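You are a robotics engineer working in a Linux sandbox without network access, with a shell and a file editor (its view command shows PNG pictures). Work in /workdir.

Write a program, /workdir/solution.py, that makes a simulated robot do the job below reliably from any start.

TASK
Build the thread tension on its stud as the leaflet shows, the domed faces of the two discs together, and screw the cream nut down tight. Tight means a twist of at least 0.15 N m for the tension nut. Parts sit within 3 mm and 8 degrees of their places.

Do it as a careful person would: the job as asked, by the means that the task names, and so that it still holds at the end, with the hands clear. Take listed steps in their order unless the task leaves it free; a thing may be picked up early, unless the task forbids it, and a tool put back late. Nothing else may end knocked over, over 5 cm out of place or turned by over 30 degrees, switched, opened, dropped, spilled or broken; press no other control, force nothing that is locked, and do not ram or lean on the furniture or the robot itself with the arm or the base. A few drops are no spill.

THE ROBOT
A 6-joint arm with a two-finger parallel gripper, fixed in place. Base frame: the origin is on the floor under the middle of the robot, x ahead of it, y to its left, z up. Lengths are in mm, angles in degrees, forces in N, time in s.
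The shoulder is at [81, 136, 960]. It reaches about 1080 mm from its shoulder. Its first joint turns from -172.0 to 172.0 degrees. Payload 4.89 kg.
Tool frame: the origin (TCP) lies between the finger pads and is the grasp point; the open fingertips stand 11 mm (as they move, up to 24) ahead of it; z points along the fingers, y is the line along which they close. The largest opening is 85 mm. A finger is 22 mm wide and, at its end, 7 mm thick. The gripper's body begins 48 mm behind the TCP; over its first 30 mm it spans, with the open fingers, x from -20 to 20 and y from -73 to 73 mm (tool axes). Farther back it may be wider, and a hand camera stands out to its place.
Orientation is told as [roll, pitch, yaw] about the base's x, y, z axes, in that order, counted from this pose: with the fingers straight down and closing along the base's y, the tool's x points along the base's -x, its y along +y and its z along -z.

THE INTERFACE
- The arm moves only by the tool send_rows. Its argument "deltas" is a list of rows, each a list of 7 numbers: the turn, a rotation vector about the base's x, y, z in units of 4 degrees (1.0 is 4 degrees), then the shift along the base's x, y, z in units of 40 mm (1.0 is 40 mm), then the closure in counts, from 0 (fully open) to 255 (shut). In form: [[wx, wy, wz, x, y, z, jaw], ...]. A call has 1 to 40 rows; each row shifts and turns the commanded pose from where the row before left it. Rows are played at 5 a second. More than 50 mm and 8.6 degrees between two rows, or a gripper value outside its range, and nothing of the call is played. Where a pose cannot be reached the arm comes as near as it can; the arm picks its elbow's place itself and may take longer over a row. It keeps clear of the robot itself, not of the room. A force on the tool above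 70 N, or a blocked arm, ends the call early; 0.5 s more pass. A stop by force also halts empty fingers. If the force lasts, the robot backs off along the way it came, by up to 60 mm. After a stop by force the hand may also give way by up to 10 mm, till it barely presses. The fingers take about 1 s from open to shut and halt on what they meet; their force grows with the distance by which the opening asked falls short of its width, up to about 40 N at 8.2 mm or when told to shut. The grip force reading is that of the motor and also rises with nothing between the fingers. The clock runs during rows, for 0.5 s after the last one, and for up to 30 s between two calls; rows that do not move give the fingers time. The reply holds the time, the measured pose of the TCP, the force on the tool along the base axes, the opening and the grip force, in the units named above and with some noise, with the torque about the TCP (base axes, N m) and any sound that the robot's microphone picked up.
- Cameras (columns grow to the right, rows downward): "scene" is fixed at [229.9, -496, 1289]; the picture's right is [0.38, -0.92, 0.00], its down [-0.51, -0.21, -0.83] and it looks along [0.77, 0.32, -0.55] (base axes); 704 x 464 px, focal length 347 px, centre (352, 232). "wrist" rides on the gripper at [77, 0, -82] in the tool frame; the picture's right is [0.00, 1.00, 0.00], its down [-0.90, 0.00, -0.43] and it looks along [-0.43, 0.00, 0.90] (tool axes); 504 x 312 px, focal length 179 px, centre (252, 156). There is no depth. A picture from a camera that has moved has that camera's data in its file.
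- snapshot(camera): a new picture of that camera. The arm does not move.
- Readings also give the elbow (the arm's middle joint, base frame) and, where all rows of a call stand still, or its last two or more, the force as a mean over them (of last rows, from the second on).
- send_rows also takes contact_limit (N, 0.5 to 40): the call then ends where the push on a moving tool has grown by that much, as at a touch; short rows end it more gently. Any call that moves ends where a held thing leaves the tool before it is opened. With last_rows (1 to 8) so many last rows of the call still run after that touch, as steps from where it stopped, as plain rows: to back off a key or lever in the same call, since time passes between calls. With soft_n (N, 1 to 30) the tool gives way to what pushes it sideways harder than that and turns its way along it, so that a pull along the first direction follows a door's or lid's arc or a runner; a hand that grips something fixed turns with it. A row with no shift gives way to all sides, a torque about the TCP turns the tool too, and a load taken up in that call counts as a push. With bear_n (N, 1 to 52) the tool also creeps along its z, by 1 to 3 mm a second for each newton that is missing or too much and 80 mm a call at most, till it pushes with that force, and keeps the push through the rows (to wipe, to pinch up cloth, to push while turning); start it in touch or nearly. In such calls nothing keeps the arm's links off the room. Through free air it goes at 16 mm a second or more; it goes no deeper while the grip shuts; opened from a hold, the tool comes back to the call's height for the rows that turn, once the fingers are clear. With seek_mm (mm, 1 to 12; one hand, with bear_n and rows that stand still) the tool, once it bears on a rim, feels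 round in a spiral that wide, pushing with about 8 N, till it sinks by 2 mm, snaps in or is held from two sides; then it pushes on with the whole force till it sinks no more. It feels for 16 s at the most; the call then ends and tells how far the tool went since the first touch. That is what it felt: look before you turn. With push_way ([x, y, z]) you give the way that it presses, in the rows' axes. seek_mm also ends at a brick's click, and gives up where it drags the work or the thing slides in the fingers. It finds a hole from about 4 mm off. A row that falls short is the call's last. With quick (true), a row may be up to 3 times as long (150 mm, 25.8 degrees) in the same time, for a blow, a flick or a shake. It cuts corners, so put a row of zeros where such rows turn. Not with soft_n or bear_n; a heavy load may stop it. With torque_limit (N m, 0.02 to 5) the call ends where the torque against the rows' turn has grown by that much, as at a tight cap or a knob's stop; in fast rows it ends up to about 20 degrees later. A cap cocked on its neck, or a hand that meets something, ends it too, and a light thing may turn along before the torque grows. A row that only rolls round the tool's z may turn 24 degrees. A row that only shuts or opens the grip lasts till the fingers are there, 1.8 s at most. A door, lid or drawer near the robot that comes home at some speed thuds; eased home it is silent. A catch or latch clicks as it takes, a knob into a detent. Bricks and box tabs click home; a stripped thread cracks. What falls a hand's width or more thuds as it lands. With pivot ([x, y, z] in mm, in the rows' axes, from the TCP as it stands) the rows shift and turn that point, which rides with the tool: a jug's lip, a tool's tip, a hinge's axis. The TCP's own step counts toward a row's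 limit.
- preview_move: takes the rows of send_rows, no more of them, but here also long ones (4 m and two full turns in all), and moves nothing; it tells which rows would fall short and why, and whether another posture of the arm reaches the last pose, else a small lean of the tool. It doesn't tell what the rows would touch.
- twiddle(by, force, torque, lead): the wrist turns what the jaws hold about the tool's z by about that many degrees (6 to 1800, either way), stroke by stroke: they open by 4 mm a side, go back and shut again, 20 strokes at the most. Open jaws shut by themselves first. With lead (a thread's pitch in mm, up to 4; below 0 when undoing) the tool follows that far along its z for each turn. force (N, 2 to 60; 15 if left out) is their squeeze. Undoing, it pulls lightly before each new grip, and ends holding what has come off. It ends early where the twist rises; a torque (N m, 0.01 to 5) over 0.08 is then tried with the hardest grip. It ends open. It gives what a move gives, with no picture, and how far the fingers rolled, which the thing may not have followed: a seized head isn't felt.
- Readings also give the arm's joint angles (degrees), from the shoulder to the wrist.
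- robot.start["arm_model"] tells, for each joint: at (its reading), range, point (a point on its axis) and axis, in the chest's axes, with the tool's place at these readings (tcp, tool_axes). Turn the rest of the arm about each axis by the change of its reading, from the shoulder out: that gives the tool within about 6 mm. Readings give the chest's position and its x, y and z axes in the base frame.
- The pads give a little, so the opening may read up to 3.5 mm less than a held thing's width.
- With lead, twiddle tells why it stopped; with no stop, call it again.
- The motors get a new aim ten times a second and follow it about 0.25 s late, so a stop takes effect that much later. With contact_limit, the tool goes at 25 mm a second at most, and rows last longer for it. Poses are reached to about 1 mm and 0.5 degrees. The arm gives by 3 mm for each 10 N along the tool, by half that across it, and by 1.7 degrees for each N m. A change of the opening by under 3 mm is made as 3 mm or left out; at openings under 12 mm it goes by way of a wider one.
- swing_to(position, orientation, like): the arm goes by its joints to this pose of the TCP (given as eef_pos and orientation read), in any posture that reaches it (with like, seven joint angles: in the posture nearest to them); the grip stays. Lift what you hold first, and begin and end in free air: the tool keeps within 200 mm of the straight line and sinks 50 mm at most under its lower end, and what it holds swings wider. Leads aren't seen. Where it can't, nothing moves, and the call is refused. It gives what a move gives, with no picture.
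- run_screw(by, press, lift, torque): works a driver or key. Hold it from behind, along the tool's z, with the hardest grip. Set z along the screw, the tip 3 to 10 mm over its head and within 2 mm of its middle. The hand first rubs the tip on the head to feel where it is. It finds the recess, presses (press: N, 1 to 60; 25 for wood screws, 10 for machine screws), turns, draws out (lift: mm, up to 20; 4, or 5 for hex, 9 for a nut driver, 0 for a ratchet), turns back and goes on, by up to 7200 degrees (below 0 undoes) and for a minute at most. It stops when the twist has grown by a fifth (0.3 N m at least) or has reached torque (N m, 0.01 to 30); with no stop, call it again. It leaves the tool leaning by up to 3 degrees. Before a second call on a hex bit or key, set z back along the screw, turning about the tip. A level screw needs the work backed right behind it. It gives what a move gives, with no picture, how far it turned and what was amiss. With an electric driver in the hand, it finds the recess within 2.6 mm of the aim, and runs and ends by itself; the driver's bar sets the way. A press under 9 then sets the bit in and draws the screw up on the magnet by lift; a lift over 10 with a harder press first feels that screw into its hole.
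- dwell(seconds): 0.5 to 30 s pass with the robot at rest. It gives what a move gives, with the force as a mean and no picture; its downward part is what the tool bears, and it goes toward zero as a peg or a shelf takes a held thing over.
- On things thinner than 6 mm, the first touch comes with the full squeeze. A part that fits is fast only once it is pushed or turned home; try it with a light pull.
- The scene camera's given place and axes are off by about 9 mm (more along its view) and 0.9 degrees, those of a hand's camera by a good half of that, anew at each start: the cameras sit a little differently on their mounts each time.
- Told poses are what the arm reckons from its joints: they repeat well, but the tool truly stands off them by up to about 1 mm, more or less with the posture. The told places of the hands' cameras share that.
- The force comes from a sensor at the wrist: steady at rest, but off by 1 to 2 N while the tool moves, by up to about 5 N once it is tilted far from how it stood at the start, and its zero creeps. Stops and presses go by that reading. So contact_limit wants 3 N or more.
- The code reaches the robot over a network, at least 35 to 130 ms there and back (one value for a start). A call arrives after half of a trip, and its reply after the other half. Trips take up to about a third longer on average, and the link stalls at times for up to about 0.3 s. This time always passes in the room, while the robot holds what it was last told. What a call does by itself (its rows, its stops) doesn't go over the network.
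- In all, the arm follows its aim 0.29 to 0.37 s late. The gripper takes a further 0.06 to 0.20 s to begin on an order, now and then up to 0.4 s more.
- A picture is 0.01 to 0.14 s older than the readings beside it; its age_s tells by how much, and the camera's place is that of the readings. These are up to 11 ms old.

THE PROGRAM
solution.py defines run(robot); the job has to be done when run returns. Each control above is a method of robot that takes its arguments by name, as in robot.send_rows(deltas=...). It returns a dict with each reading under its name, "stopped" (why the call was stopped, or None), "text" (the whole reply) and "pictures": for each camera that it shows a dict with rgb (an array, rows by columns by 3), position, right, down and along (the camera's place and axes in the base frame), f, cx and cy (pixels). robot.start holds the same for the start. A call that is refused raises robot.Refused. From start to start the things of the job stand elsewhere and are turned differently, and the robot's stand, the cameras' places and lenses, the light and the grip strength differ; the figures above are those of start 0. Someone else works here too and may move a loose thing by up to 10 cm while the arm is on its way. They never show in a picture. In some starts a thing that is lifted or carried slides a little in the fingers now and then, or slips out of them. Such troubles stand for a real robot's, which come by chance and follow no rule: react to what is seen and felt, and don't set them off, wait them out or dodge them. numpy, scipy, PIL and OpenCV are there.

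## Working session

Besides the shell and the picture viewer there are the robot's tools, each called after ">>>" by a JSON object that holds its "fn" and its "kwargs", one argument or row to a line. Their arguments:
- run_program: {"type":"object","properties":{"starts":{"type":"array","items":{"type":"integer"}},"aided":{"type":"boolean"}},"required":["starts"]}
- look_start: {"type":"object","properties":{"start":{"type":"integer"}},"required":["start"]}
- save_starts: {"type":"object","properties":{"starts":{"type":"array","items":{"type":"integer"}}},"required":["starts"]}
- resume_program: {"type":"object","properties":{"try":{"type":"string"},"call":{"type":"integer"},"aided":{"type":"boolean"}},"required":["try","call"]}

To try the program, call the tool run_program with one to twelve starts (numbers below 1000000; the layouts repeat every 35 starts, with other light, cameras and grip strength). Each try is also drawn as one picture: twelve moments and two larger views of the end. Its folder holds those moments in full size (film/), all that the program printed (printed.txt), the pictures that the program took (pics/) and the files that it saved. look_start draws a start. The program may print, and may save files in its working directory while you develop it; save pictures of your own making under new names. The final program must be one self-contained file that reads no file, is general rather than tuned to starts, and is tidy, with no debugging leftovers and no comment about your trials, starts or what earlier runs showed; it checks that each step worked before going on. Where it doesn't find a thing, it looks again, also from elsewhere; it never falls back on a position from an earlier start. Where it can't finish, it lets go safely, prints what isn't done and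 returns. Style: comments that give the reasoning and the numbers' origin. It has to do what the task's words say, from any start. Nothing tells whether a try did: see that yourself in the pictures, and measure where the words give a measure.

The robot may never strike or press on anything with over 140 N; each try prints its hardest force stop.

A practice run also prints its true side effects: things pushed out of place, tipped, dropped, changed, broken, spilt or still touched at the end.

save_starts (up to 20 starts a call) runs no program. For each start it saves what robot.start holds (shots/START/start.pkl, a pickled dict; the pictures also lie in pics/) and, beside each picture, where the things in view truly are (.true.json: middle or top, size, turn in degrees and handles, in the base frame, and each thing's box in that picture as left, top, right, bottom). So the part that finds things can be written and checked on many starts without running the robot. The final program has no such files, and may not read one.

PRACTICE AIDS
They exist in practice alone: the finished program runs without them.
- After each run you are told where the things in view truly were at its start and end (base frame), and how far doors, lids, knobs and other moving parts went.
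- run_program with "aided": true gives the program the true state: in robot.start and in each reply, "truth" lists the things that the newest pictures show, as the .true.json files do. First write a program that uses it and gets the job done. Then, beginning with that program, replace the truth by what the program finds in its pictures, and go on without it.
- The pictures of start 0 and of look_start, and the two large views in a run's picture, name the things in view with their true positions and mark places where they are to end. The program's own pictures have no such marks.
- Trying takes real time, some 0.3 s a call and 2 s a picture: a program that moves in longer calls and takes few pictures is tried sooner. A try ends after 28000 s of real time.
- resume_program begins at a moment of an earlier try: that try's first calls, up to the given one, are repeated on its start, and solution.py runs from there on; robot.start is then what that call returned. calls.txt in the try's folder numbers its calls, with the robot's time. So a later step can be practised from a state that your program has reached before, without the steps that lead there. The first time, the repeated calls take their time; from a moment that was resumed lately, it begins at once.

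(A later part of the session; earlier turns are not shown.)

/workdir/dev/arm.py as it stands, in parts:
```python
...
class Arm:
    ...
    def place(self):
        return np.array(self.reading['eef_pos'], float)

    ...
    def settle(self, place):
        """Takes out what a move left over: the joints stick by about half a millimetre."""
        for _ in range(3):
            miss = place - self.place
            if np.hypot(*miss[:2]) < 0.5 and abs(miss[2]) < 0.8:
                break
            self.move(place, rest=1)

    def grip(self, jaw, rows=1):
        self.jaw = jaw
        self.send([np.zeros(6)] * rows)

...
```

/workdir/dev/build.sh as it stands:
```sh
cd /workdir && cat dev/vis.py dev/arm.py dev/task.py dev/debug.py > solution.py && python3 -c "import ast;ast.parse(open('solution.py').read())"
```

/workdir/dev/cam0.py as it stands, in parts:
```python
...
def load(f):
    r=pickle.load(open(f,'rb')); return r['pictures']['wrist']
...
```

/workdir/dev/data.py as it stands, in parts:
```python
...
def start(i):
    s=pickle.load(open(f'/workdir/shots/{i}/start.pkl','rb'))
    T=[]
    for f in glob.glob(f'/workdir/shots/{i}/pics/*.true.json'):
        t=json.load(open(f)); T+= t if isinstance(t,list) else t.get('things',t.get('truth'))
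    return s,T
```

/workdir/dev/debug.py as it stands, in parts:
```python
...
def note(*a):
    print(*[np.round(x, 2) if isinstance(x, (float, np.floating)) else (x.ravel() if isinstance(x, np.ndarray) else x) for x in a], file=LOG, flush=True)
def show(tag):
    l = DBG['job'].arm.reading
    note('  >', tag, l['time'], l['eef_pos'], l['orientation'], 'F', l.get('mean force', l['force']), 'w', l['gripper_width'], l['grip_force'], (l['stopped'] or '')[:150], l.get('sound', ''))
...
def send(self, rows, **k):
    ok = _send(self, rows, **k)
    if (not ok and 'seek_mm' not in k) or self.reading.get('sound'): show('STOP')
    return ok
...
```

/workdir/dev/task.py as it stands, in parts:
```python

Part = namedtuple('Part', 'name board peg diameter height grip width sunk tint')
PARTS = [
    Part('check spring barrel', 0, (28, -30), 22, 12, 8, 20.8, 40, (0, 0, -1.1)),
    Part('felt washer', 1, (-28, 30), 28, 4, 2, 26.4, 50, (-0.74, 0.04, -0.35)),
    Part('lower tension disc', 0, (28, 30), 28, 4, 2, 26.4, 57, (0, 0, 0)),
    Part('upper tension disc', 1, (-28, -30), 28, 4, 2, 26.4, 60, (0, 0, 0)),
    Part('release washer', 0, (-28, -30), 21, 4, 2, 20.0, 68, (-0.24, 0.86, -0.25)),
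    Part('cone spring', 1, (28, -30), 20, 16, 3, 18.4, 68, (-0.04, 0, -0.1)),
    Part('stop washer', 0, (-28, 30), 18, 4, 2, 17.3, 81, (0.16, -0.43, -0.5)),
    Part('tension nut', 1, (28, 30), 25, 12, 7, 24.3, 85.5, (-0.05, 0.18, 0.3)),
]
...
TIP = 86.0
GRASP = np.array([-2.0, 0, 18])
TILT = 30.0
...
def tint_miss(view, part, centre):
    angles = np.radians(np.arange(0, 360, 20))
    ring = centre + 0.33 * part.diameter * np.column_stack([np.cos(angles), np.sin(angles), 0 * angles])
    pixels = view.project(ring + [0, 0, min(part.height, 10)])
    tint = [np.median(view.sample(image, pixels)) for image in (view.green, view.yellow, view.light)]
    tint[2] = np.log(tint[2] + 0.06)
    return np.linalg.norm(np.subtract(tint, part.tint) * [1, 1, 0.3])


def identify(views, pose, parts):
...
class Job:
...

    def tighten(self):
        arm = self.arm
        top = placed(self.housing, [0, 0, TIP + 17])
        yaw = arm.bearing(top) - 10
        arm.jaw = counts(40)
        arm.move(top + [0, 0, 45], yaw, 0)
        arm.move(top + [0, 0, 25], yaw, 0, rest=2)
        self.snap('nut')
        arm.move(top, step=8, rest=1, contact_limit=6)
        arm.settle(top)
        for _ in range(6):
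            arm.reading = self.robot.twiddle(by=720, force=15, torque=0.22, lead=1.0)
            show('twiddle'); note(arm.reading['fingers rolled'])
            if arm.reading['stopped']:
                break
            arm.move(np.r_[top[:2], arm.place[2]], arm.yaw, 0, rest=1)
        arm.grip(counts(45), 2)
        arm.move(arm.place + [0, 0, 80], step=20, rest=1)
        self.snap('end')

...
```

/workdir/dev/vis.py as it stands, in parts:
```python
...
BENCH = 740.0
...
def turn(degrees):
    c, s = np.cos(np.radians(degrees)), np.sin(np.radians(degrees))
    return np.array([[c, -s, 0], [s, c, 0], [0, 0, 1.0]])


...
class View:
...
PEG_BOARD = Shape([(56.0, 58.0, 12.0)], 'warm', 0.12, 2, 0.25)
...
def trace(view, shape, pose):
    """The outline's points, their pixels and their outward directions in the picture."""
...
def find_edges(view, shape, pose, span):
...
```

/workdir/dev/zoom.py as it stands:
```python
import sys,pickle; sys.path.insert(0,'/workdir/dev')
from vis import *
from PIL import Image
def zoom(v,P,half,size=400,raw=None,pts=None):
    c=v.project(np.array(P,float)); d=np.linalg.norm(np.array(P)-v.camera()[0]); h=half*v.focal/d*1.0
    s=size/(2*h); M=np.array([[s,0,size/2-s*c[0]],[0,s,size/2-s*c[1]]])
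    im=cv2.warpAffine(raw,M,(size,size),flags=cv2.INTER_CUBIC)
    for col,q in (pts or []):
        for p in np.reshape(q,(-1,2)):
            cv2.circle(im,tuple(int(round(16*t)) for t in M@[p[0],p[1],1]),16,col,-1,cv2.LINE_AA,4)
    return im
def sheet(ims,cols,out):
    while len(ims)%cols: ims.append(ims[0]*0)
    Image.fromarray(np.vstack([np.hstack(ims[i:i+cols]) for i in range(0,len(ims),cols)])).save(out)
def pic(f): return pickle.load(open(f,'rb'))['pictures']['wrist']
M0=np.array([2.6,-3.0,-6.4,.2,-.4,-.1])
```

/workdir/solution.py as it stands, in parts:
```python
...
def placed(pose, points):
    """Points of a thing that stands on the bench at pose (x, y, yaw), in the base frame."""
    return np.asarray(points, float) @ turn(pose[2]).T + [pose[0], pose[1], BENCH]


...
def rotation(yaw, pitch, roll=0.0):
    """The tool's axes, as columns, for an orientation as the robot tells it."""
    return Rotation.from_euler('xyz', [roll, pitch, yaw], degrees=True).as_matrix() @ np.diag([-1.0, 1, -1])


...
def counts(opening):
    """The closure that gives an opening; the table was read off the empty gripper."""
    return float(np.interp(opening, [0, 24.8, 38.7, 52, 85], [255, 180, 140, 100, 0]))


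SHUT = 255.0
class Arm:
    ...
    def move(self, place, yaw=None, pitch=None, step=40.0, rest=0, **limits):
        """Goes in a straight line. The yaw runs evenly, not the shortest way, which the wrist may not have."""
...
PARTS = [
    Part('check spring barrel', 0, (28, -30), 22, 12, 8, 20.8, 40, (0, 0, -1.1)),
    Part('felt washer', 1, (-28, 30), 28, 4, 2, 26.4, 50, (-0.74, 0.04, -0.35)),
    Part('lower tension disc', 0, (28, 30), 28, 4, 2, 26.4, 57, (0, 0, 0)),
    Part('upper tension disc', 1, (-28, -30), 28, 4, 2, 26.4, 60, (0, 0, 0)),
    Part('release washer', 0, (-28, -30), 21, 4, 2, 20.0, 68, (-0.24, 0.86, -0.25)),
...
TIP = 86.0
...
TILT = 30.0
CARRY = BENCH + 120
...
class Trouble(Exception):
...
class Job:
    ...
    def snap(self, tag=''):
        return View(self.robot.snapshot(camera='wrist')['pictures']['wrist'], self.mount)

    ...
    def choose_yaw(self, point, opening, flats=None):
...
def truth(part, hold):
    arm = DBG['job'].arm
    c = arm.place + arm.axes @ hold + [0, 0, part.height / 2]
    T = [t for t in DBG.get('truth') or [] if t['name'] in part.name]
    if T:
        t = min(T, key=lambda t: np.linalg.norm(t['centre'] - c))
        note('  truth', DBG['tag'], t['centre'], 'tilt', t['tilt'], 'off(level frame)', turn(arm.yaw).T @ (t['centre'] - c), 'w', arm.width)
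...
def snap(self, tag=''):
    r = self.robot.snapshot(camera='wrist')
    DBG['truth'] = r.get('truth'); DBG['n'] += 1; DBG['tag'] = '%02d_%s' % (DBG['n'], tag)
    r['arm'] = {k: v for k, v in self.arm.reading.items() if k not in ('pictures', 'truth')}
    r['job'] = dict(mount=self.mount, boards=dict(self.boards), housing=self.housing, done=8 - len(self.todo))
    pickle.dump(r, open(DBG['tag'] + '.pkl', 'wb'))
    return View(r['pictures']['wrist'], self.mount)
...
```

View /workdir/dev/m1.png

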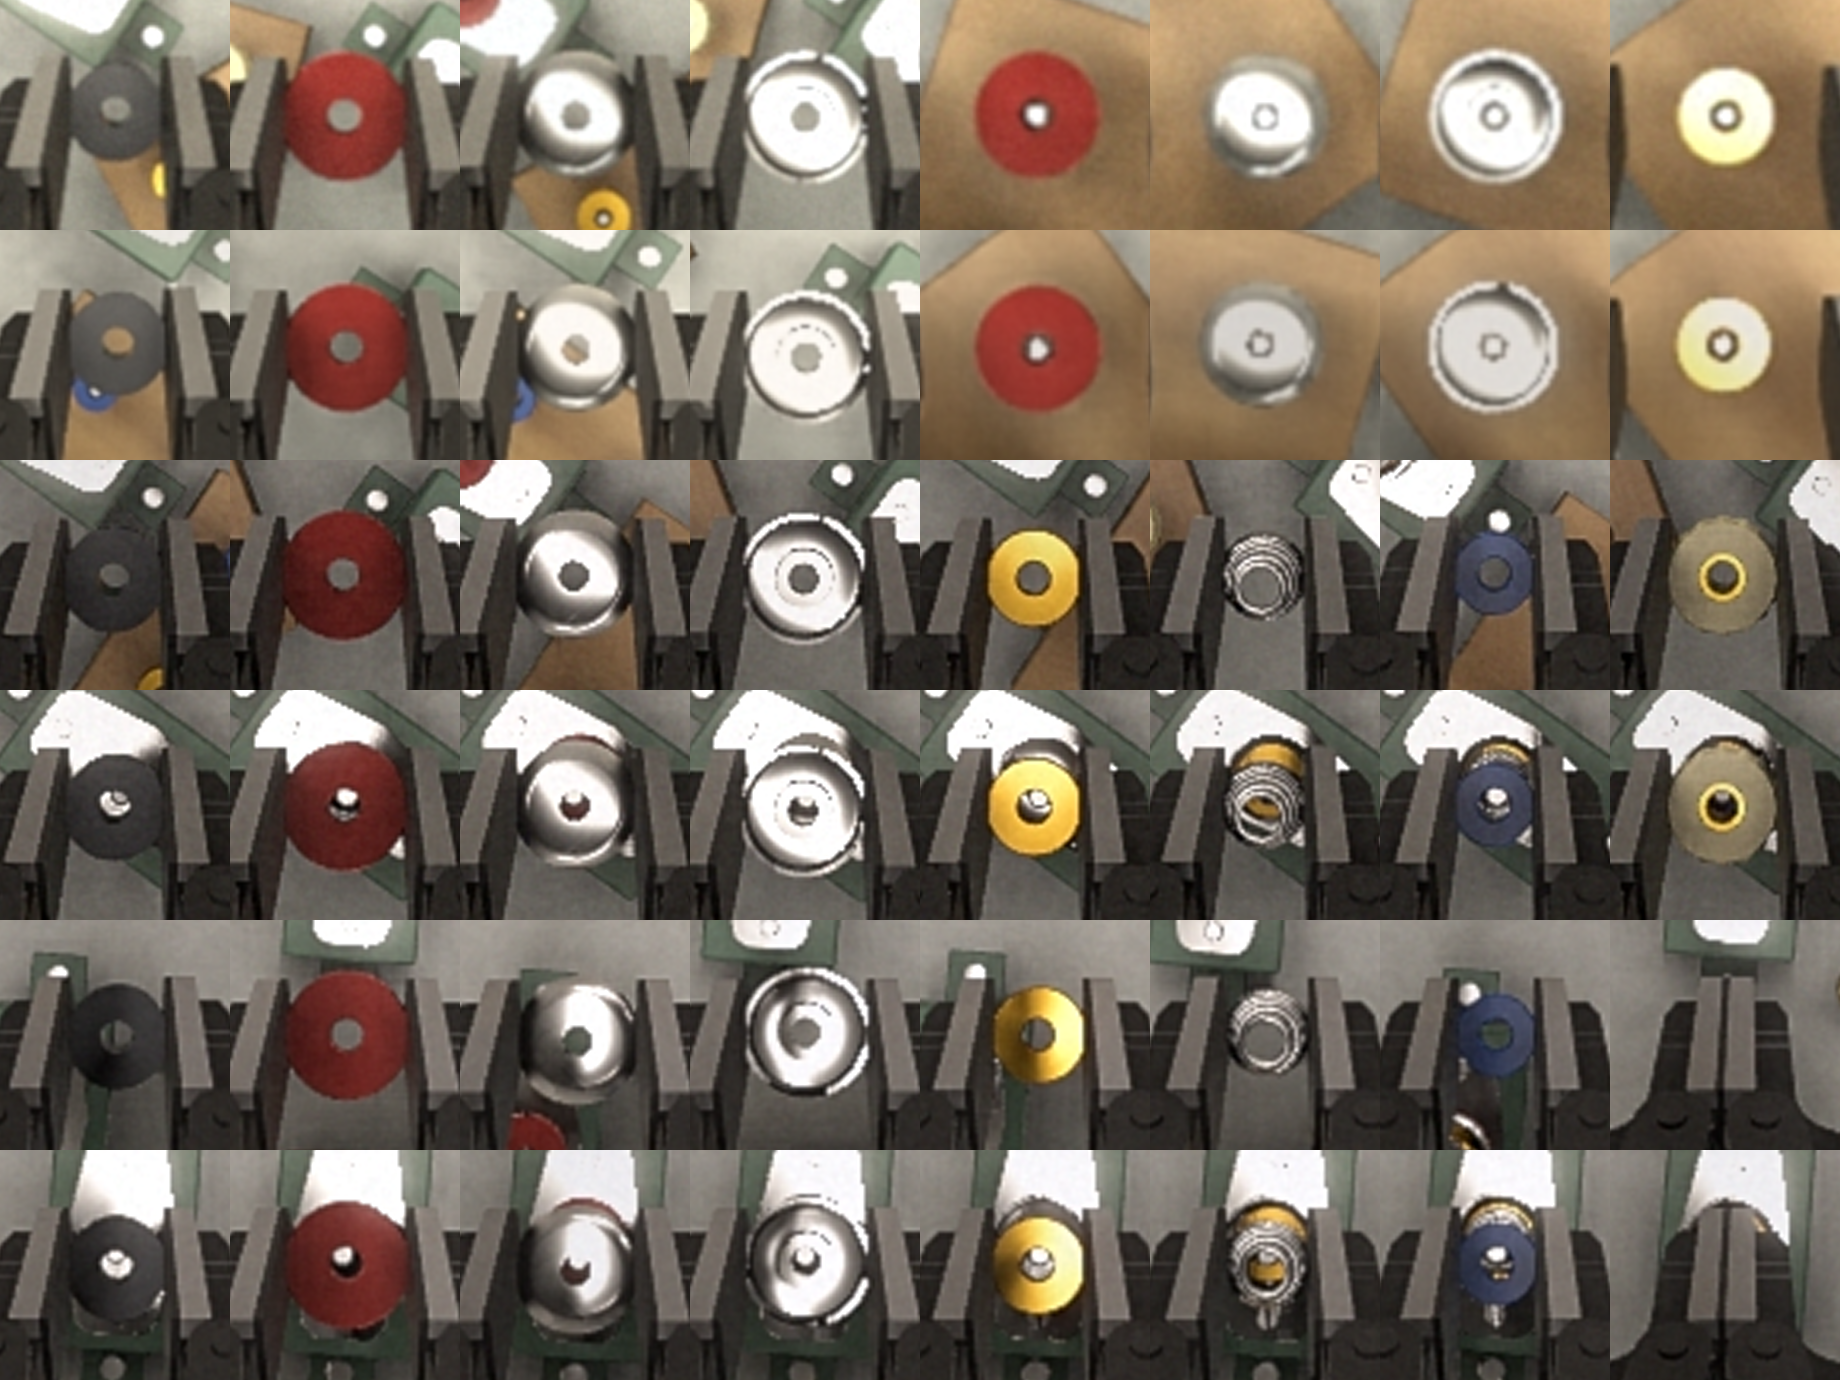

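```bash
cd /workdir && python3 - <<'E'
import sys,glob; sys.path.insert(0,'dev')
from zoom import *; from lib1 import rmat
ims=[]
for f,P in (('013_start1/08_side',[674,-395,749]),('013_start1/09_over',[672,-395,746]),('013_start1/07_pre',[555,-395,770]),('014_start26/36_side',[581,329,746]),('014_start26/37_over',[581,329,746]),('014_start26/35_pre',[483,378,770])):
    r=pickle.load(open(f'runs/{f}.pkl','rb')); v=View(r['pictures']['wrist'],r['job']['mount'])
    ims.append(zoom(v,P,30,400,r['pictures']['wrist']['rgb']))
sheet(ims,3,'dev/m1.png')
E
tail -12 runs/013_start1/calls.txt; grep -n "" runs/014_start26/calls.txt | tail -14; ls runs/013_start1/film
```

```text
16 28.2 s send_rows
17 28.3 s snapshot
18 29.2 s send_rows
19 30.7 s send_rows
20 32.8 s send_rows
21 34.5 s send_rows
22 35.6 s send_rows
23 37.2 s send_rows
24 37.2 s snapshot
25 38.4 s send_rows
26 39.7 s send_rows
27 39.8 s snapshot
156:156 261.8 s send_rows
157:157 263.3 s send_rows
158:158 263.4 s snapshot
159:159 264.4 s send_rows
160:160 266.0 s send_rows
161:161 267.2 s send_rows
162:162 269.1 s send_rows
163:163 270.9 s send_rows
164:164 272.1 s send_rows
165:165 273.4 s send_rows
166:166 273.5 s snapshot
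167:167 274.7 s send_rows
168:168 276.1 s send_rows
169:169 276.2 s snapshot
00_0s.png
01_5s.png
02_5s.png
03_12s.png
04_17s.png
05_17s.png
06_27s.png
07_27s.png
08_33s.png
09_38s.png
10_38s.png
11_40s.png
```

View /workdir/dev/m1.png

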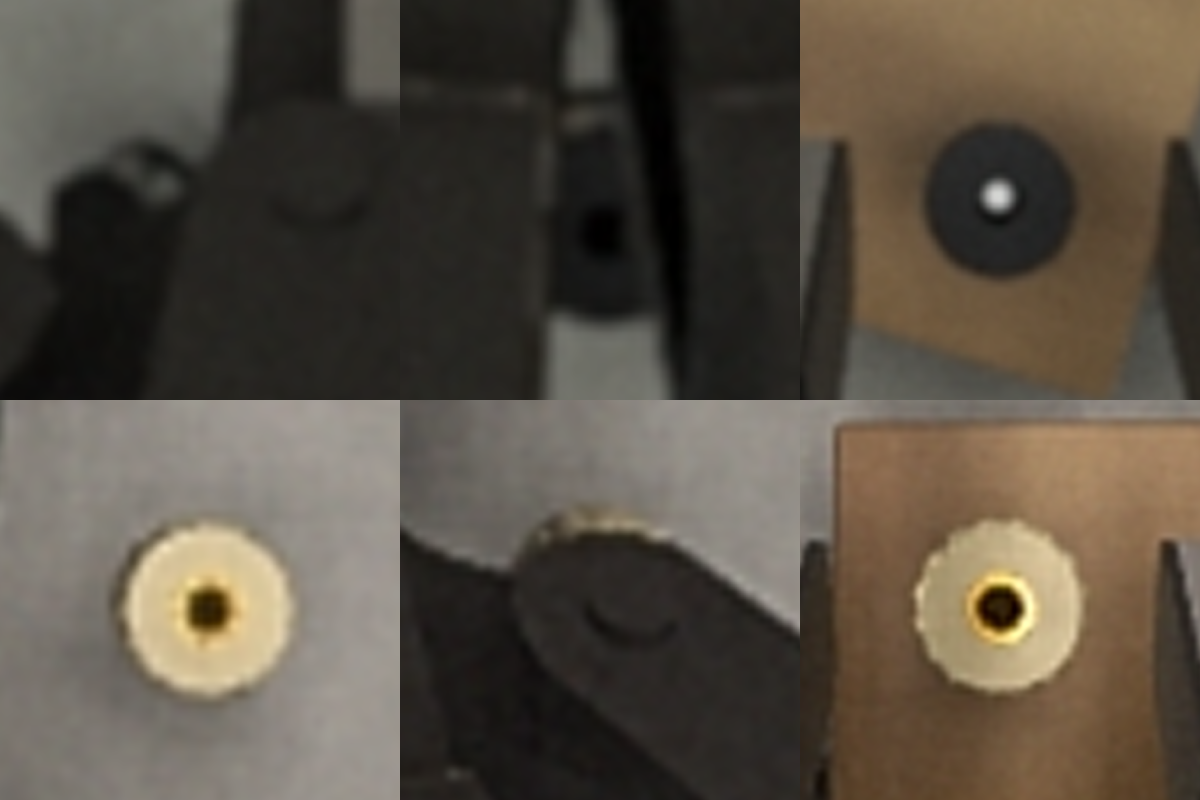

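View /workdir/runs/014_start26/film.png

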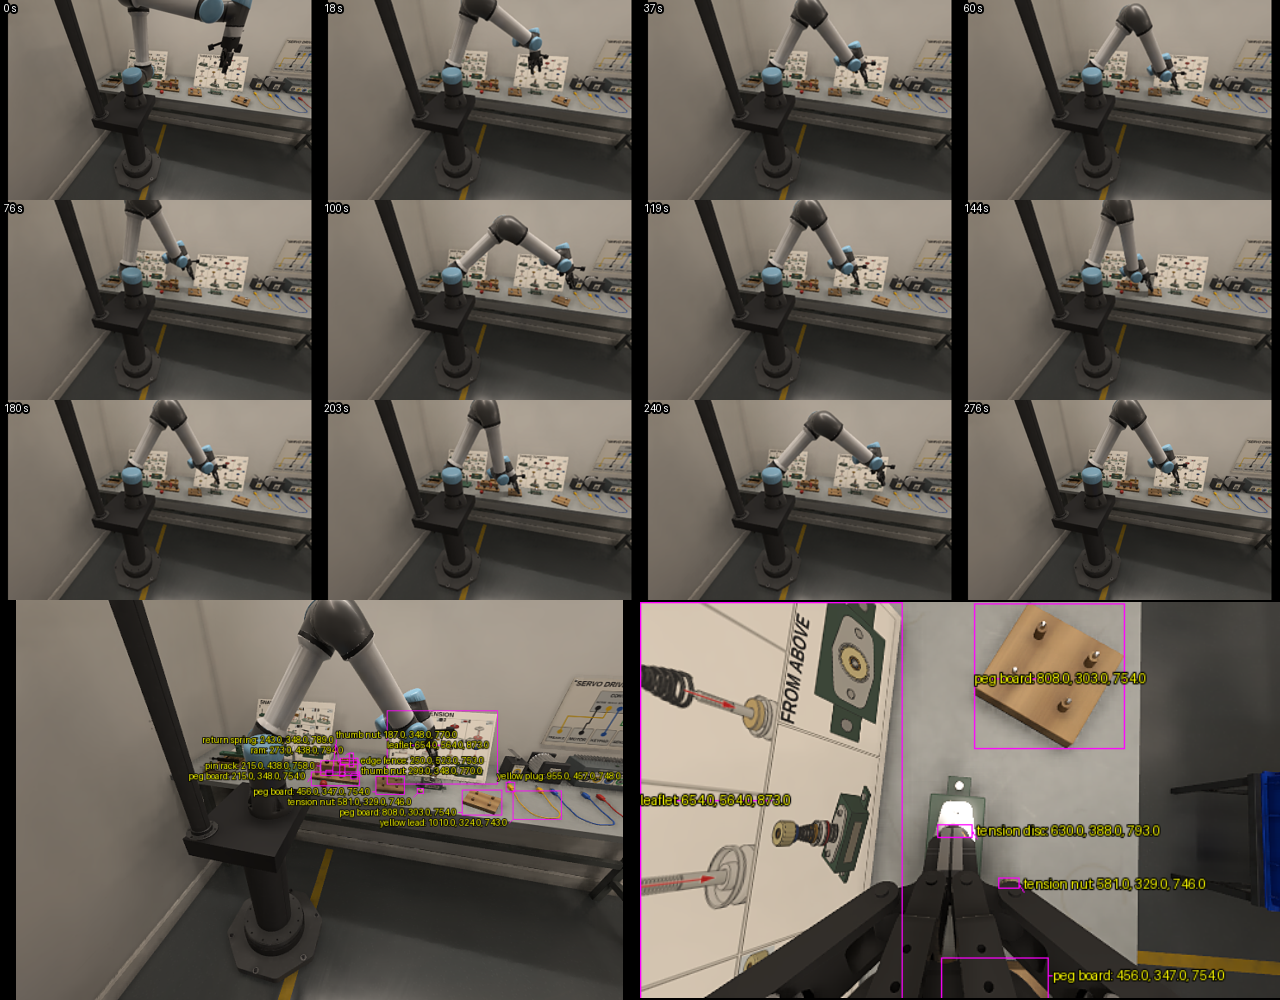

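```bash
cd /workdir && cat > dev/build.py <<'E'
import sys,pickle,ast,numpy as np
src=''.join(open(f'/workdir/dev/{n}.py').read() for n in ('vis','arm','task','debug'))
for a in sys.argv[1:]:
    if a.endswith('.pkl'):
        j=pickle.load(open(a,'rb'))['job']
        src+=f"""
def survey(self):
    self.mount=np.array({j['mount'].tolist()}); self.housing=np.array({j['housing'].tolist()})
    self.boards={{0:np.array({j['boards'][0].tolist()}),1:np.array({j['boards'][1].tolist()})}}
    self.todo=self.todo[{j['done']}:]
    self.arm.jaw=SHUT if self.arm.reading['grip_force']>10 else counts(self.arm.width)
Job.survey=survey
_ai=Arm.__init__
def ai(self,robot):
    if 'arm_model' not in robot.start: robot.start['arm_model']={pickle.load(open('/workdir/shots/0/start.pkl','rb'))['arm_model']}
    _ai(self,robot)
Arm.__init__=ai
"""
    else: src+='\n'+open(a).read()
ast.parse(src); open('/workdir/solution.py','w').write(src)
E
cat > dev/x1.py <<'E'
GRASP=np.array([-5.0,0,13])
PARTS[0]=PARTS[0]._replace(grip=4)
def thread(self, part, hold):
    arm=self.arm
    tip = placed(self.housing, [0, 0, TIP]); yaw = self.choose_yaw(tip, 0); back = -rotation(yaw, TILT) @ hold
    way = arm.place - tip - back
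    arm.move(np.r_[tip[:2] + 55 * way[:2] / np.linalg.norm(way[:2]), CARRY] + back, yaw, TILT, rest=2)
    self.snap('side'); truth(part, hold)
    arm.move(np.r_[tip[:2], CARRY] + back,rest=10)
    self.snap('side'); truth(part, hold)
    raise Trouble('x')
Job.thread=thread
E
python3 dev/build.py runs/013_start1/07_pre.pkl dev/x1.py
```

```text
(no output)
```

>>> {"fn": "resume_program", "kwargs": {
  "try": "013_start1",
  "call": 15,
  "aided": true
}}

```text
start 1: the program ran to its end; ended at 45 s after 15 calls; force stops 0; side effects: tension barrel is still touched; picture: runs/015_start1/film.png
truly, at the start (base frame, mm): check spring barrel middle [555.0, -395.0, 770.0], turned 170.0 degrees; felt washer middle [890.0, -477.0, 766.0], turned 162.0 degrees; tension disc middle [545.0, -454.0, 766.0], turned 170.0 degrees; tension disc middle [909.0, -420.0, 766.0], turned 162.0 degrees; release washer middle [610.0, -405.0, 766.0], turned 170.0 degrees; cone spring middle [856.0, -403.0, 772.0], turned 162.0 degrees; stop washer middle [600.0, -464.0, 766.0], turned 170.0 degrees; tension nut middle [837.0, -460.0, 770.0], turned 162.0 degrees; blue plug middle [235.0, -549.0, 747.0], turned 180.0 degrees; yellow plug middle [285.0, -557.0, 748.0], turned -180.0 degrees; yellow lead middle [340.0, -424.0, 743.0]
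truly, at the end (base frame, mm): check spring barrel middle [719.0, -486.0, 860.0], turned -174.0 degrees; felt washer middle [890.0, -477.0, 766.0], turned 162.0 degrees; tension disc middle [545.0, -454.0, 766.0], turned 170.0 degrees; tension disc middle [909.0, -420.0, 766.0], turned 162.0 degrees; release washer middle [611.0, -405.0, 766.0], turned 170.0 degrees; cone spring middle [856.0, -403.0, 772.0], turned 162.0 degrees; stop washer middle [600.0, -464.0, 766.0], turned 170.0 degrees; tension nut middle [837.0, -460.0, 770.0], turned 162.0 degrees; leaflet middle [772.0, -665.0, 873.0], turned -178.0 degrees; peg board middle [578.0, -430.0, 754.0], turned 170.0 degrees; peg board middle [873.0, -440.0, 754.0], turned 162.0 degrees; thumb nut middle [1051.0, -448.0, 770.0], turned 180.0 degrees; yellow plug middle [395.0, -557.0, 748.0], turned 180.0 degrees; ram middle [1077.0, -538.0, 794.0], turned -180.0 degrees; return spring middle [1107.0, -448.0, 789.0], turned 180.0 degrees; yellow lead middle [340.0, -424.0, 743.0]
Not finished: x
```

```bash
cd /workdir && d=$(ls -d runs/* | tail -1); echo $d; cut -c1-220 $d/log.txt; tail -5 $d/printed.txt
```

```text
runs/015_start1
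pre check spring barrel 136.35 [ 0.13 -0.48 -0.02] [0.74] 0.05 [ 555.63 -395.39  768.  ]
  > grip 37.0 [555.4, -392.8, 782.2] [-0.3, 30.0, 97.2] F [-0.9, -1.84, -0.88] w 20.9 39.7  
  truth 02_side [672.0, -459.0, 860.0] tilt 11 off(level frame) [ 1.82 -0.1  -5.82] w 20.9
  truth 03_side [719.0, -486.0, 860.0] tilt 11 off(level frame) [ 1.32  0.01 -5.92] w 20.9
Not finished: x
```

```bash
cd /workdir && python3 - <<'E'
s=open('dev/task.py').read()
s=s.replace("Part = namedtuple('Part', 'name board peg diameter height grip width sunk tint')","Part = namedtuple('Part', 'name board peg diameter height grip width sunk tint gloss')")
s=s.replace("22, 12, 8, 20.8, 40, (0, 0, -1.1))","22, 12, 4, 20.8, 44, (0, 0, -1.2), 0.5)")
s=s.replace("50, (-0.74, 0.04, -0.35))","50, (-0.8, 0.04, -0.35), 0.3)")
s=s.replace("57, (0, 0, 0))","60, (0, 0, -0.6), 1)").replace("60, (0, 0, 0))","64, (0, 0, -0.6), 1)")
s=s.replace("68, (-0.24, 0.86, -0.25))","67, (-0.25, 0.95, -0.4), 1)").replace("68, (-0.04, 0, -0.1))","67, (-0.04, 0, -0.5), 1)")
s=s.replace("81, (0.16, -0.43, -0.5))","79, (0.2, -0.47, -0.6), 0.3)").replace("25, 12, 7, 24.3, 85.5, (-0.05, 0.18, 0.3))","25, 12, 4, 24.3, 85.3, (-0.05, 0.25, -0.1), 0.8)")
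s=s.replace("GRASP = np.array([-2.0, 0, 18])","GRASP = np.array([-5.0, 0, 13])")
s=s.replace("""    tint[2] = np.log(tint[2] + 0.06)
    return np.linalg.norm(np.subtract(tint, part.tint) * [1, 1, 0.3])
""","""    tint[2] = np.log(tint[2] + 0.06)
    looks = part.tint + np.linspace(0, part.gloss, 11)[:, None] * np.subtract([0, 0, 0.4], part.tint)
    return np.linalg.norm((looks - tint) * [1, 1, 0.3], axis=1).min()
""")
a=s.index("    def thread("); b=s.index("    def tighten(")
s=s[:a]+'''    def thread(self, part, hold):
        arm = self.arm
        tip = placed(self.housing, [0, 0, TIP])
        yaw = self.choose_yaw(tip, 0)
        back = -rotation(yaw, TILT) @ hold
        aside = 2.5 * turn(yaw)[:, 1]
        arm.move(np.r_[tip[:2], CARRY] + back, yaw, TILT)
        arm.move(tip + back + aside + [0, 0, 14], yaw, TILT, rest=1)
        self.snap('over'); truth(part, hold)
        if abs(arm.width - part.width) > 3:
            raise Trouble('dropped')
        arm.move(tip + back + aside - [0, 0, 5], step=1, contact_limit=3)
        show('touch')
        arm.send([np.zeros(6)] * 2)
        show('still')
        note('touch at', (arm.place - back - tip))
        back[2] = arm.place[2] - tip[2]
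        arm.move(arm.place + [0, 0, 2.5])
        arm.settle(tip + back + [0, 0, 2.5])
        for reach in (3, 2, 2):
            arm.send([np.zeros(6)] * 10, bear_n=3, seek_mm=reach, push_way=[0, 0, -1])
            level = (arm.place - back)[2] - BENCH
            show('seek'); note('level', level, part.sunk, (arm.place - back - tip)[:2])
            if level < part.sunk:
                break
        else:
            self.snap('fail'); truth(part, hold)
        arm.grip(counts(part.diameter + 14), 2)
        arm.move(np.r_[arm.place[:2], CARRY + back[2]], step=20, rest=1)
        self.snap('after'); truth(part, hold)

'''+s[b:]
open('dev/task.py','w').write(s)
E
cat > dev/x2.py <<'E'
Job.tighten=lambda self: None
E
python3 dev/build.py dev/x2.py
```

```text
(no output)
```

>>> {"fn": "run_program", "kwargs": {
  "starts": [1,5,26,8],
  "aided": true
}}

```text
start 1: the program ran to its end; ended at 310 s after 174 calls; force stops 0; side effects: none; picture: runs/016_start1/film.png
truly, at the start (base frame, mm): check spring barrel middle [555.0, -395.0, 770.0], turned 170.0 degrees; felt washer middle [890.0, -477.0, 766.0], turned 162.0 degrees; tension disc middle [545.0, -454.0, 766.0], turned 170.0 degrees; tension disc middle [909.0, -420.0, 766.0], turned 162.0 degrees; release washer middle [610.0, -405.0, 766.0], turned 170.0 degrees; cone spring middle [856.0, -403.0, 772.0], turned 162.0 degrees; stop washer middle [600.0, -464.0, 766.0], turned 170.0 degrees; tension nut middle [837.0, -460.0, 770.0], turned 162.0 degrees; blue plug middle [235.0, -549.0, 747.0], turned 180.0 degrees; yellow plug middle [285.0, -557.0, 748.0], turned -180.0 degrees; yellow lead middle [340.0, -424.0, 743.0]
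truly, at the end (base frame, mm): tension disc middle [720.0, -488.0, 793.0], turned 149.0 degrees; cone spring middle [720.0, -488.0, 807.0], turned 150.0 degrees; tension nut middle [720.0, -488.0, 831.0], turned 157.0 degrees; leaflet middle [772.0, -665.0, 873.0], turned -178.0 degrees; peg board middle [577.0, -430.0, 754.0], turned 170.0 degrees; peg board middle [873.0, -440.0, 754.0], turned 162.0 degrees; thumb nut middle [1051.0, -448.0, 770.0], turned 180.0 degrees; yellow plug middle [395.0, -557.0, 748.0], turned 180.0 degrees; ram middle [1077.0, -538.0, 794.0], turned -180.0 degrees; return spring middle [1107.0, -448.0, 789.0], turned 180.0 degrees; yellow lead middle [340.0, -424.0, 743.0]; edge fence middle [1100.0, -623.0, 753.0], turned 180.0 degrees; pivot pin middle [1135.0, -538.0, 769.0], turned 180.0 degrees; pin rack middle [1135.0, -538.0, 758.0], turned -180.0 degrees; peg board middle [1135.0, -448.0, 754.0], turned -180.0 degrees
Done.

start 5: the program ran to its end; ended at 322 s after 200 calls; force stops 0; side effects: none; picture: runs/016_start5/film.png
truly, at the start (base frame, mm): check spring barrel middle [320.0, 528.0, 770.0], turned -116.0 degrees; tension disc middle [374.0, 502.0, 766.0], turned -116.0 degrees; stop washer middle [399.0, 552.0, 766.0], turned -116.0 degrees; tension nut middle [340.0, 765.0, 770.0], turned -71.0 degrees; blue plug middle [448.0, 185.0, 747.0], turned -90.0 degrees; yellow plug middle [457.0, 235.0, 748.0], turned -90.0 degrees; yellow plug middle [457.0, 345.0, 748.0], turned -90.0 degrees; yellow lead middle [324.0, 290.0, 743.0]
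truly, at the end (base frame, mm): tension disc middle [388.0, 670.0, 793.0], turned -73.0 degrees; tension nut middle [388.0, 670.0, 831.0], turned -74.0 degrees; peg board middle [360.0, 540.0, 754.0], turned -116.0 degrees; leaflet middle [574.0, 661.0, 873.0], turned -93.0 degrees; peg board middle [303.0, 783.0, 754.0], turned -71.0 degrees; thumb nut middle [348.0, 1001.0, 770.0], turned -90.0 degrees; yellow plug middle [457.0, 345.0, 748.0], turned -90.0 degrees; yellow lead middle [324.0, 290.0, 743.0]; edge fence middle [523.0, 1050.0, 753.0], turned -90.0 degrees; pin rack middle [438.0, 1085.0, 758.0], turned -90.0 degrees; peg board middle [348.0, 1085.0, 754.0], turned -90.0 degrees
Done.

start 26: the program ran to its end; ended at 322 s after 177 calls; force stops 0; side effects: none; picture: runs/016_start26/film.png
truly, at the start (base frame, mm): check spring barrel middle [819.0, 263.0, 770.0], turned -27.0 degrees; felt washer middle [427.0, 376.0, 766.0], turned 2.0 degrees; tension disc middle [847.0, 317.0, 766.0], turned -27.0 degrees; tension disc middle [430.0, 316.0, 766.0], turned 2.0 degrees; release washer middle [769.0, 289.0, 766.0], turned -27.0 degrees; cone spring middle [486.0, 318.0, 772.0], turned 2.0 degrees; stop washer middle [797.0, 342.0, 766.0], turned -27.0 degrees; tension nut middle [483.0, 378.0, 770.0], turned 2.0 degrees; peg board middle [456.0, 347.0, 754.0], turned 2.0 degrees
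truly, at the end (base frame, mm): tension disc middle [630.0, 388.0, 793.0], turned 4.0 degrees; tension nut middle [630.0, 388.0, 831.0], turned 4.0 degrees; leaflet middle [654.0, 564.0, 873.0], turned 0.0 degrees; peg board middle [456.0, 347.0, 754.0], turned 2.0 degrees; peg board middle [808.0, 303.0, 754.0], turned -27.0 degrees; thumb nut middle [299.0, 348.0, 770.0], turned 0.0 degrees; yellow plug middle [955.0, 457.0, 748.0], turned 0.0 degrees; ram middle [273.0, 438.0, 794.0], turned 0.0 degrees; return spring middle [243.0, 348.0, 789.0], turned 0.0 degrees; yellow lead middle [1010.0, 324.0, 743.0]; edge fence middle [250.0, 523.0, 753.0], turned 0.0 degrees; pin rack middle [215.0, 438.0, 758.0], turned 0.0 degrees; peg board middle [215.0, 348.0, 754.0], turned 0.0 degrees
Done.

start 8: the program ran to its end; ended at 317 s after 196 calls; force stops 0; side effects: none; picture: runs/016_start8/film.png
truly, at the start (base frame, mm): check spring barrel middle [248.0, 580.0, 770.0], turned -93.0 degrees; felt washer middle [366.0, 867.0, 766.0], turned -111.0 degrees; tension disc middle [308.0, 578.0, 766.0], turned -93.0 degrees; tension disc middle [310.0, 888.0, 766.0], turned -111.0 degrees; release washer middle [250.0, 636.0, 766.0], turned -93.0 degrees; cone spring middle [290.0, 836.0, 772.0], turned -111.0 degrees; stop washer middle [310.0, 634.0, 766.0], turned -93.0 degrees; tension nut middle [346.0, 815.0, 770.0], turned -111.0 degrees; yellow plug middle [457.0, 235.0, 748.0], turned -90.0 degrees; yellow lead middle [324.0, 290.0, 743.0]; blue plug middle [449.0, 185.0, 747.0], turned -90.0 degrees; yellow plug middle [457.0, 345.0, 748.0], turned -90.0 degrees
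truly, at the end (base frame, mm): tension disc middle [388.0, 670.0, 793.0], turned -110.0 degrees; tension nut middle [388.0, 670.0, 831.0], turned -108.0 degrees; leaflet middle [560.0, 678.0, 873.0], turned -92.0 degrees; peg board middle [279.0, 607.0, 754.0], turned -93.0 degrees; peg board middle [328.0, 851.0, 754.0], turned -111.0 degrees; thumb nut middle [348.0, 1001.0, 770.0], turned -90.0 degrees; yellow plug middle [457.0, 345.0, 748.0], turned -90.0 degrees; ram middle [438.0, 1027.0, 794.0], turned -90.0 degrees; yellow lead middle [324.0, 290.0, 743.0]; edge fence middle [523.0, 1050.0, 753.0], turned -90.0 degrees; pivot pin middle [438.0, 1085.0, 769.0], turned -90.0 degrees; pin rack middle [438.0, 1085.0, 758.0], turned -90.0 degrees; peg board middle [348.0, 1085.0, 754.0], turned -90.0 degrees
Done.
```

```bash
cd /workdir && cat > dev/sum.py <<'E'
import sys,re,glob
for d in sorted(glob.glob(f'/workdir/runs/{sys.argv[1]}*')):
    print('==',d.split('/')[-1]); line=''
    for l in open(d+'/log.txt'):
        l=l.rstrip()
        if l.startswith('pre'):
            if line: print(line)
            line=' '.join(l.split()[1:3])[:12].ljust(12)
        elif 'truth' in l and 'over' in l: line+=' over t%s %s'%(re.search(r'tilt (\d+)',l)[1],re.findall(r'\[.*?\]',l)[1])
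        elif l.startswith('touch at'): line+=' touch '+l.split()[-1].strip(']')
        elif '> still' in l: line+=' F'+re.findall(r'\[.*?\]',l)[2].split(',')[-1].strip(']')
        elif l.startswith('level'): line+=' L'+l.split()[1]
        elif 'truth' in l: line+=' %s z%s t%s'%(l.split()[1][3:],re.findall(r'\[.*?\]',l)[0].split(',')[-1].strip(']'),re.search(r'tilt (\d+)',l)[1])
        elif 'STOP' in l and 'left the tool' in l: line+=' LEFT'
        elif l.startswith('relocate') or 'no grip' in l: line+=' '+l[:20]
    print(line)
E
python3 dev/sum.py 016; grep -h "> touch" runs/016_start1/log.txt | head -2
```

```text
== 016_start1
check spring over t1 [-0.06 -0.19 -0.59] F -0.45 touch -0.01 L38.9 after z 777.0 t0
felt washer  over t0 [0.31 0.09 0.39] F -0.68 touch 0.11 L42.8 after z 785.0 t0
lower tensio over t1 [1.14 0.05 0.2 ] F -0.26 touch  L69.9 L55.2 after z 789.0 t0
upper tensio over t179 [ 0.19 -0.47 -0.21] F -0.9 touch  L58.8 after z 793.0 t180
release wash over t1 [ 0.22  0.04 -0.41] F -0.21 touch  L64.6 after z 797.0 t0
cone spring  over t2 [ 1.64  0.09 -0.81] F -0.31 touch  L66.0 after z 807.0 t0
stop washer  over t2 [ 0.33  0.29 -0.09] F -0.48 touch  L76.3 after z 817.0 t0
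tension nut  over t0 [ 1.19 -0.31  0.01] F -0.91 touch  L84.5 after z 831.0 t0
== 016_start26
check spring over t1 [ 2.37  0.37 -0.5 ] F 0.86 touch 0.09 L69.9 L38.9 after z 777.0 t0
felt washer  over t4 [ 1.11 -0.01  1.8 ] F 0.99 touch  L43.5 after z 785.0 t0
lower tensio over t0 [-0.23  0.37 -0.3 ] F 0.92 touch  L70.1 L55.2 after z 789.0 t0
upper tensio over t180 [-0.22  0.39 -0.3 ] F 0.76 touch  L56.4 after z 793.0 t180
release wash over t1 [-0.6  -0.09 -0.4 ] F 0.66 touch  L64.5 after z 797.0 t0
cone spring  over t0 [ 1.89  0.28 -1.5 ] F 0.46 touch  L69.8 L66.2 after z 807.0 t0
stop washer  over t0 [-0.21  0.24  0.51] F 0.38 touch  L75.6 after z 817.0 t0
tension nut  over t1 [0.08 0.21 0.19] F 0.01 touch 0.01 L85.2 after z 831.0 t0
== 016_start5
check spring over t1 [0.54 0.64 0.49] F -0.53 touch -0.09 L70.0 L39.7 after z 777.0 t0
felt washer  over t0 [ 0.65 -0.61 -0.31] F -0.87 touch  L43.0 after z 785.0 t0
lower tensio over t0 [ 1.41  0.38 -0.4 ] F -0.73 touch -0.21 L55.2 after z 789.0 t0
upper tensio over t180 [ 0.5  -0.45  0.5 ] F -1.36 touch -0.01 L70.0 L57.9 after z 793.0 t180
release wash over t0 [ 1.17 -0.02  0.01] F -0.98 touch  L65.0 after z 797.0 t0
cone spring  over t1 [ 0.17  0.11 -0.19] F -0.76 touch 0.09 L66.8 after z 807.0 t0
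stop washer  relocate [359.88 540
stop washer  relocate [359.83 540
stop washer  relocate [359.93 539
stop washer  over t0 [ 1.85 -0.67  0.31] F -0.63 touch -0.71 L76.7 after z 817.0 t0
tension nut  over t0 [ 0.76 -0.31 -0.11] F -0.91 touch  L84.7 after z 831.0 t0
== 016_start8
check spring over t0 [-0.35  0.82  0.31] F 0.99 touch  L40.2 after z 777.0 t0
felt washer  relocate [327.38 850
felt washer  relocate [327.28 850
felt washer  relocate [327.46 850
felt washer  over t0 [-0.65  0.2  -0.11] F 0.26 touch  L43.2 after z 785.0 t0
lower tensio over t1 [0.72 0.64 0.69] F 0.21 touch 0.01 L55.2 after z 789.0 t0
upper tensio over t180 [-0.4   0.05 -0.5 ] F 0.04 touch  L57.4 after z 793.0 t180
release wash over t4 [-0.07 -0.2   0.41] F 0.47 touch  L64.9 after z 797.0 t0
cone spring  over t0 [-0.69 -0.11 -0.61] F 0.02 touch 0.11 L66.7 after z 807.0 t0
stop washer  over t4 [-0.1   0.68  0.49] F 0.03 touch -0.59 L75.6 after z 817.0 t0
tension nut  over t1 [-0.48  0.67  0.11] F 0.58 touch 0.29 L84.7 after z 831.0 t0
  > touch 43.1 [717.3, -485.6, 844.4] [-0.1, 30.1, 113.5] F [0.1, -1.6, -0.1] w 20.9 39.9 stopped in row 18: the force on the tool changed by as much as was asked; the commanded pose now lies on the row's line, as far along as the tool got 
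  > touch 82.0 [717.3, -485.8, 842.3] [0.0, 30.1, 113.6] F [-0.5, -2.2, -0.5] w 26.5 39.8 stopped in row 17: the force on the tool changed by as much as was asked; the commanded pose now lies on the row's line, as far along as the tool got 
```

```bash
cd /workdir && grep -h "^pre stop" runs/016_start5/log.txt; grep -h "^pre felt" runs/016_start8/log.txt; python3 - <<'E'
import sys,glob; sys.path.insert(0,'dev')
from zoom import *
ims=[]
for d,done,b in (('016_start5',6,0),('016_start8',1,1)):
  for f in sorted(glob.glob(f'runs/{d}/*_pre.pkl')):
    r=pickle.load(open(f,'rb'))
    if r['job']['done']!=done: continue
    v=View(r['pictures']['wrist'],r['job']['mount']); p=r['job']['boards'][b]
    e=find_edges(v,PEG_BOARD,p,2)
    ims.append(zoom(v,[p[0],p[1],755],110,450,r['pictures']['wrist']['rgb'],[((255,0,0),trace(v,PEG_BOARD,p)[1]),((0,255,255),e[1])]))
sheet(ims,4,'dev/m1.png')
E
```

```text
pre stop washer 149.78 [ 0.35 -0.78  0.26] [0.27] 0.02 [400.28 552.47 766.  ]
pre stop washer 149.55 [1.35 0.33 0.38] [0.27] 0.02 [400.4  552.73 766.  ]
pre stop washer 149.7 [1.26 0.06 0.27] [0.27] 0.02 [400.25 552.59 766.  ]
pre stop washer 149.55 [1.28 0.54 0.34] [0.3] 0.03 [400.39 552.67 766.  ]
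pre felt washer 142.83 [ 0.38 -0.17  0.18] [0.27] 0.14 [366.02 866.8  766.  ]
pre felt washer 142.89 [0.48 0.11 0.03] [0.28] 0.15 [365.78 866.65 766.  ]
pre felt washer 142.84 [0.82 0.19 0.11] [0.28] 0.15 [366.   866.64 766.  ]
pre felt washer 142.89 [0.29 0.14 0.07] [0.31] 0.14 [365.65 866.61 766.  ]
```

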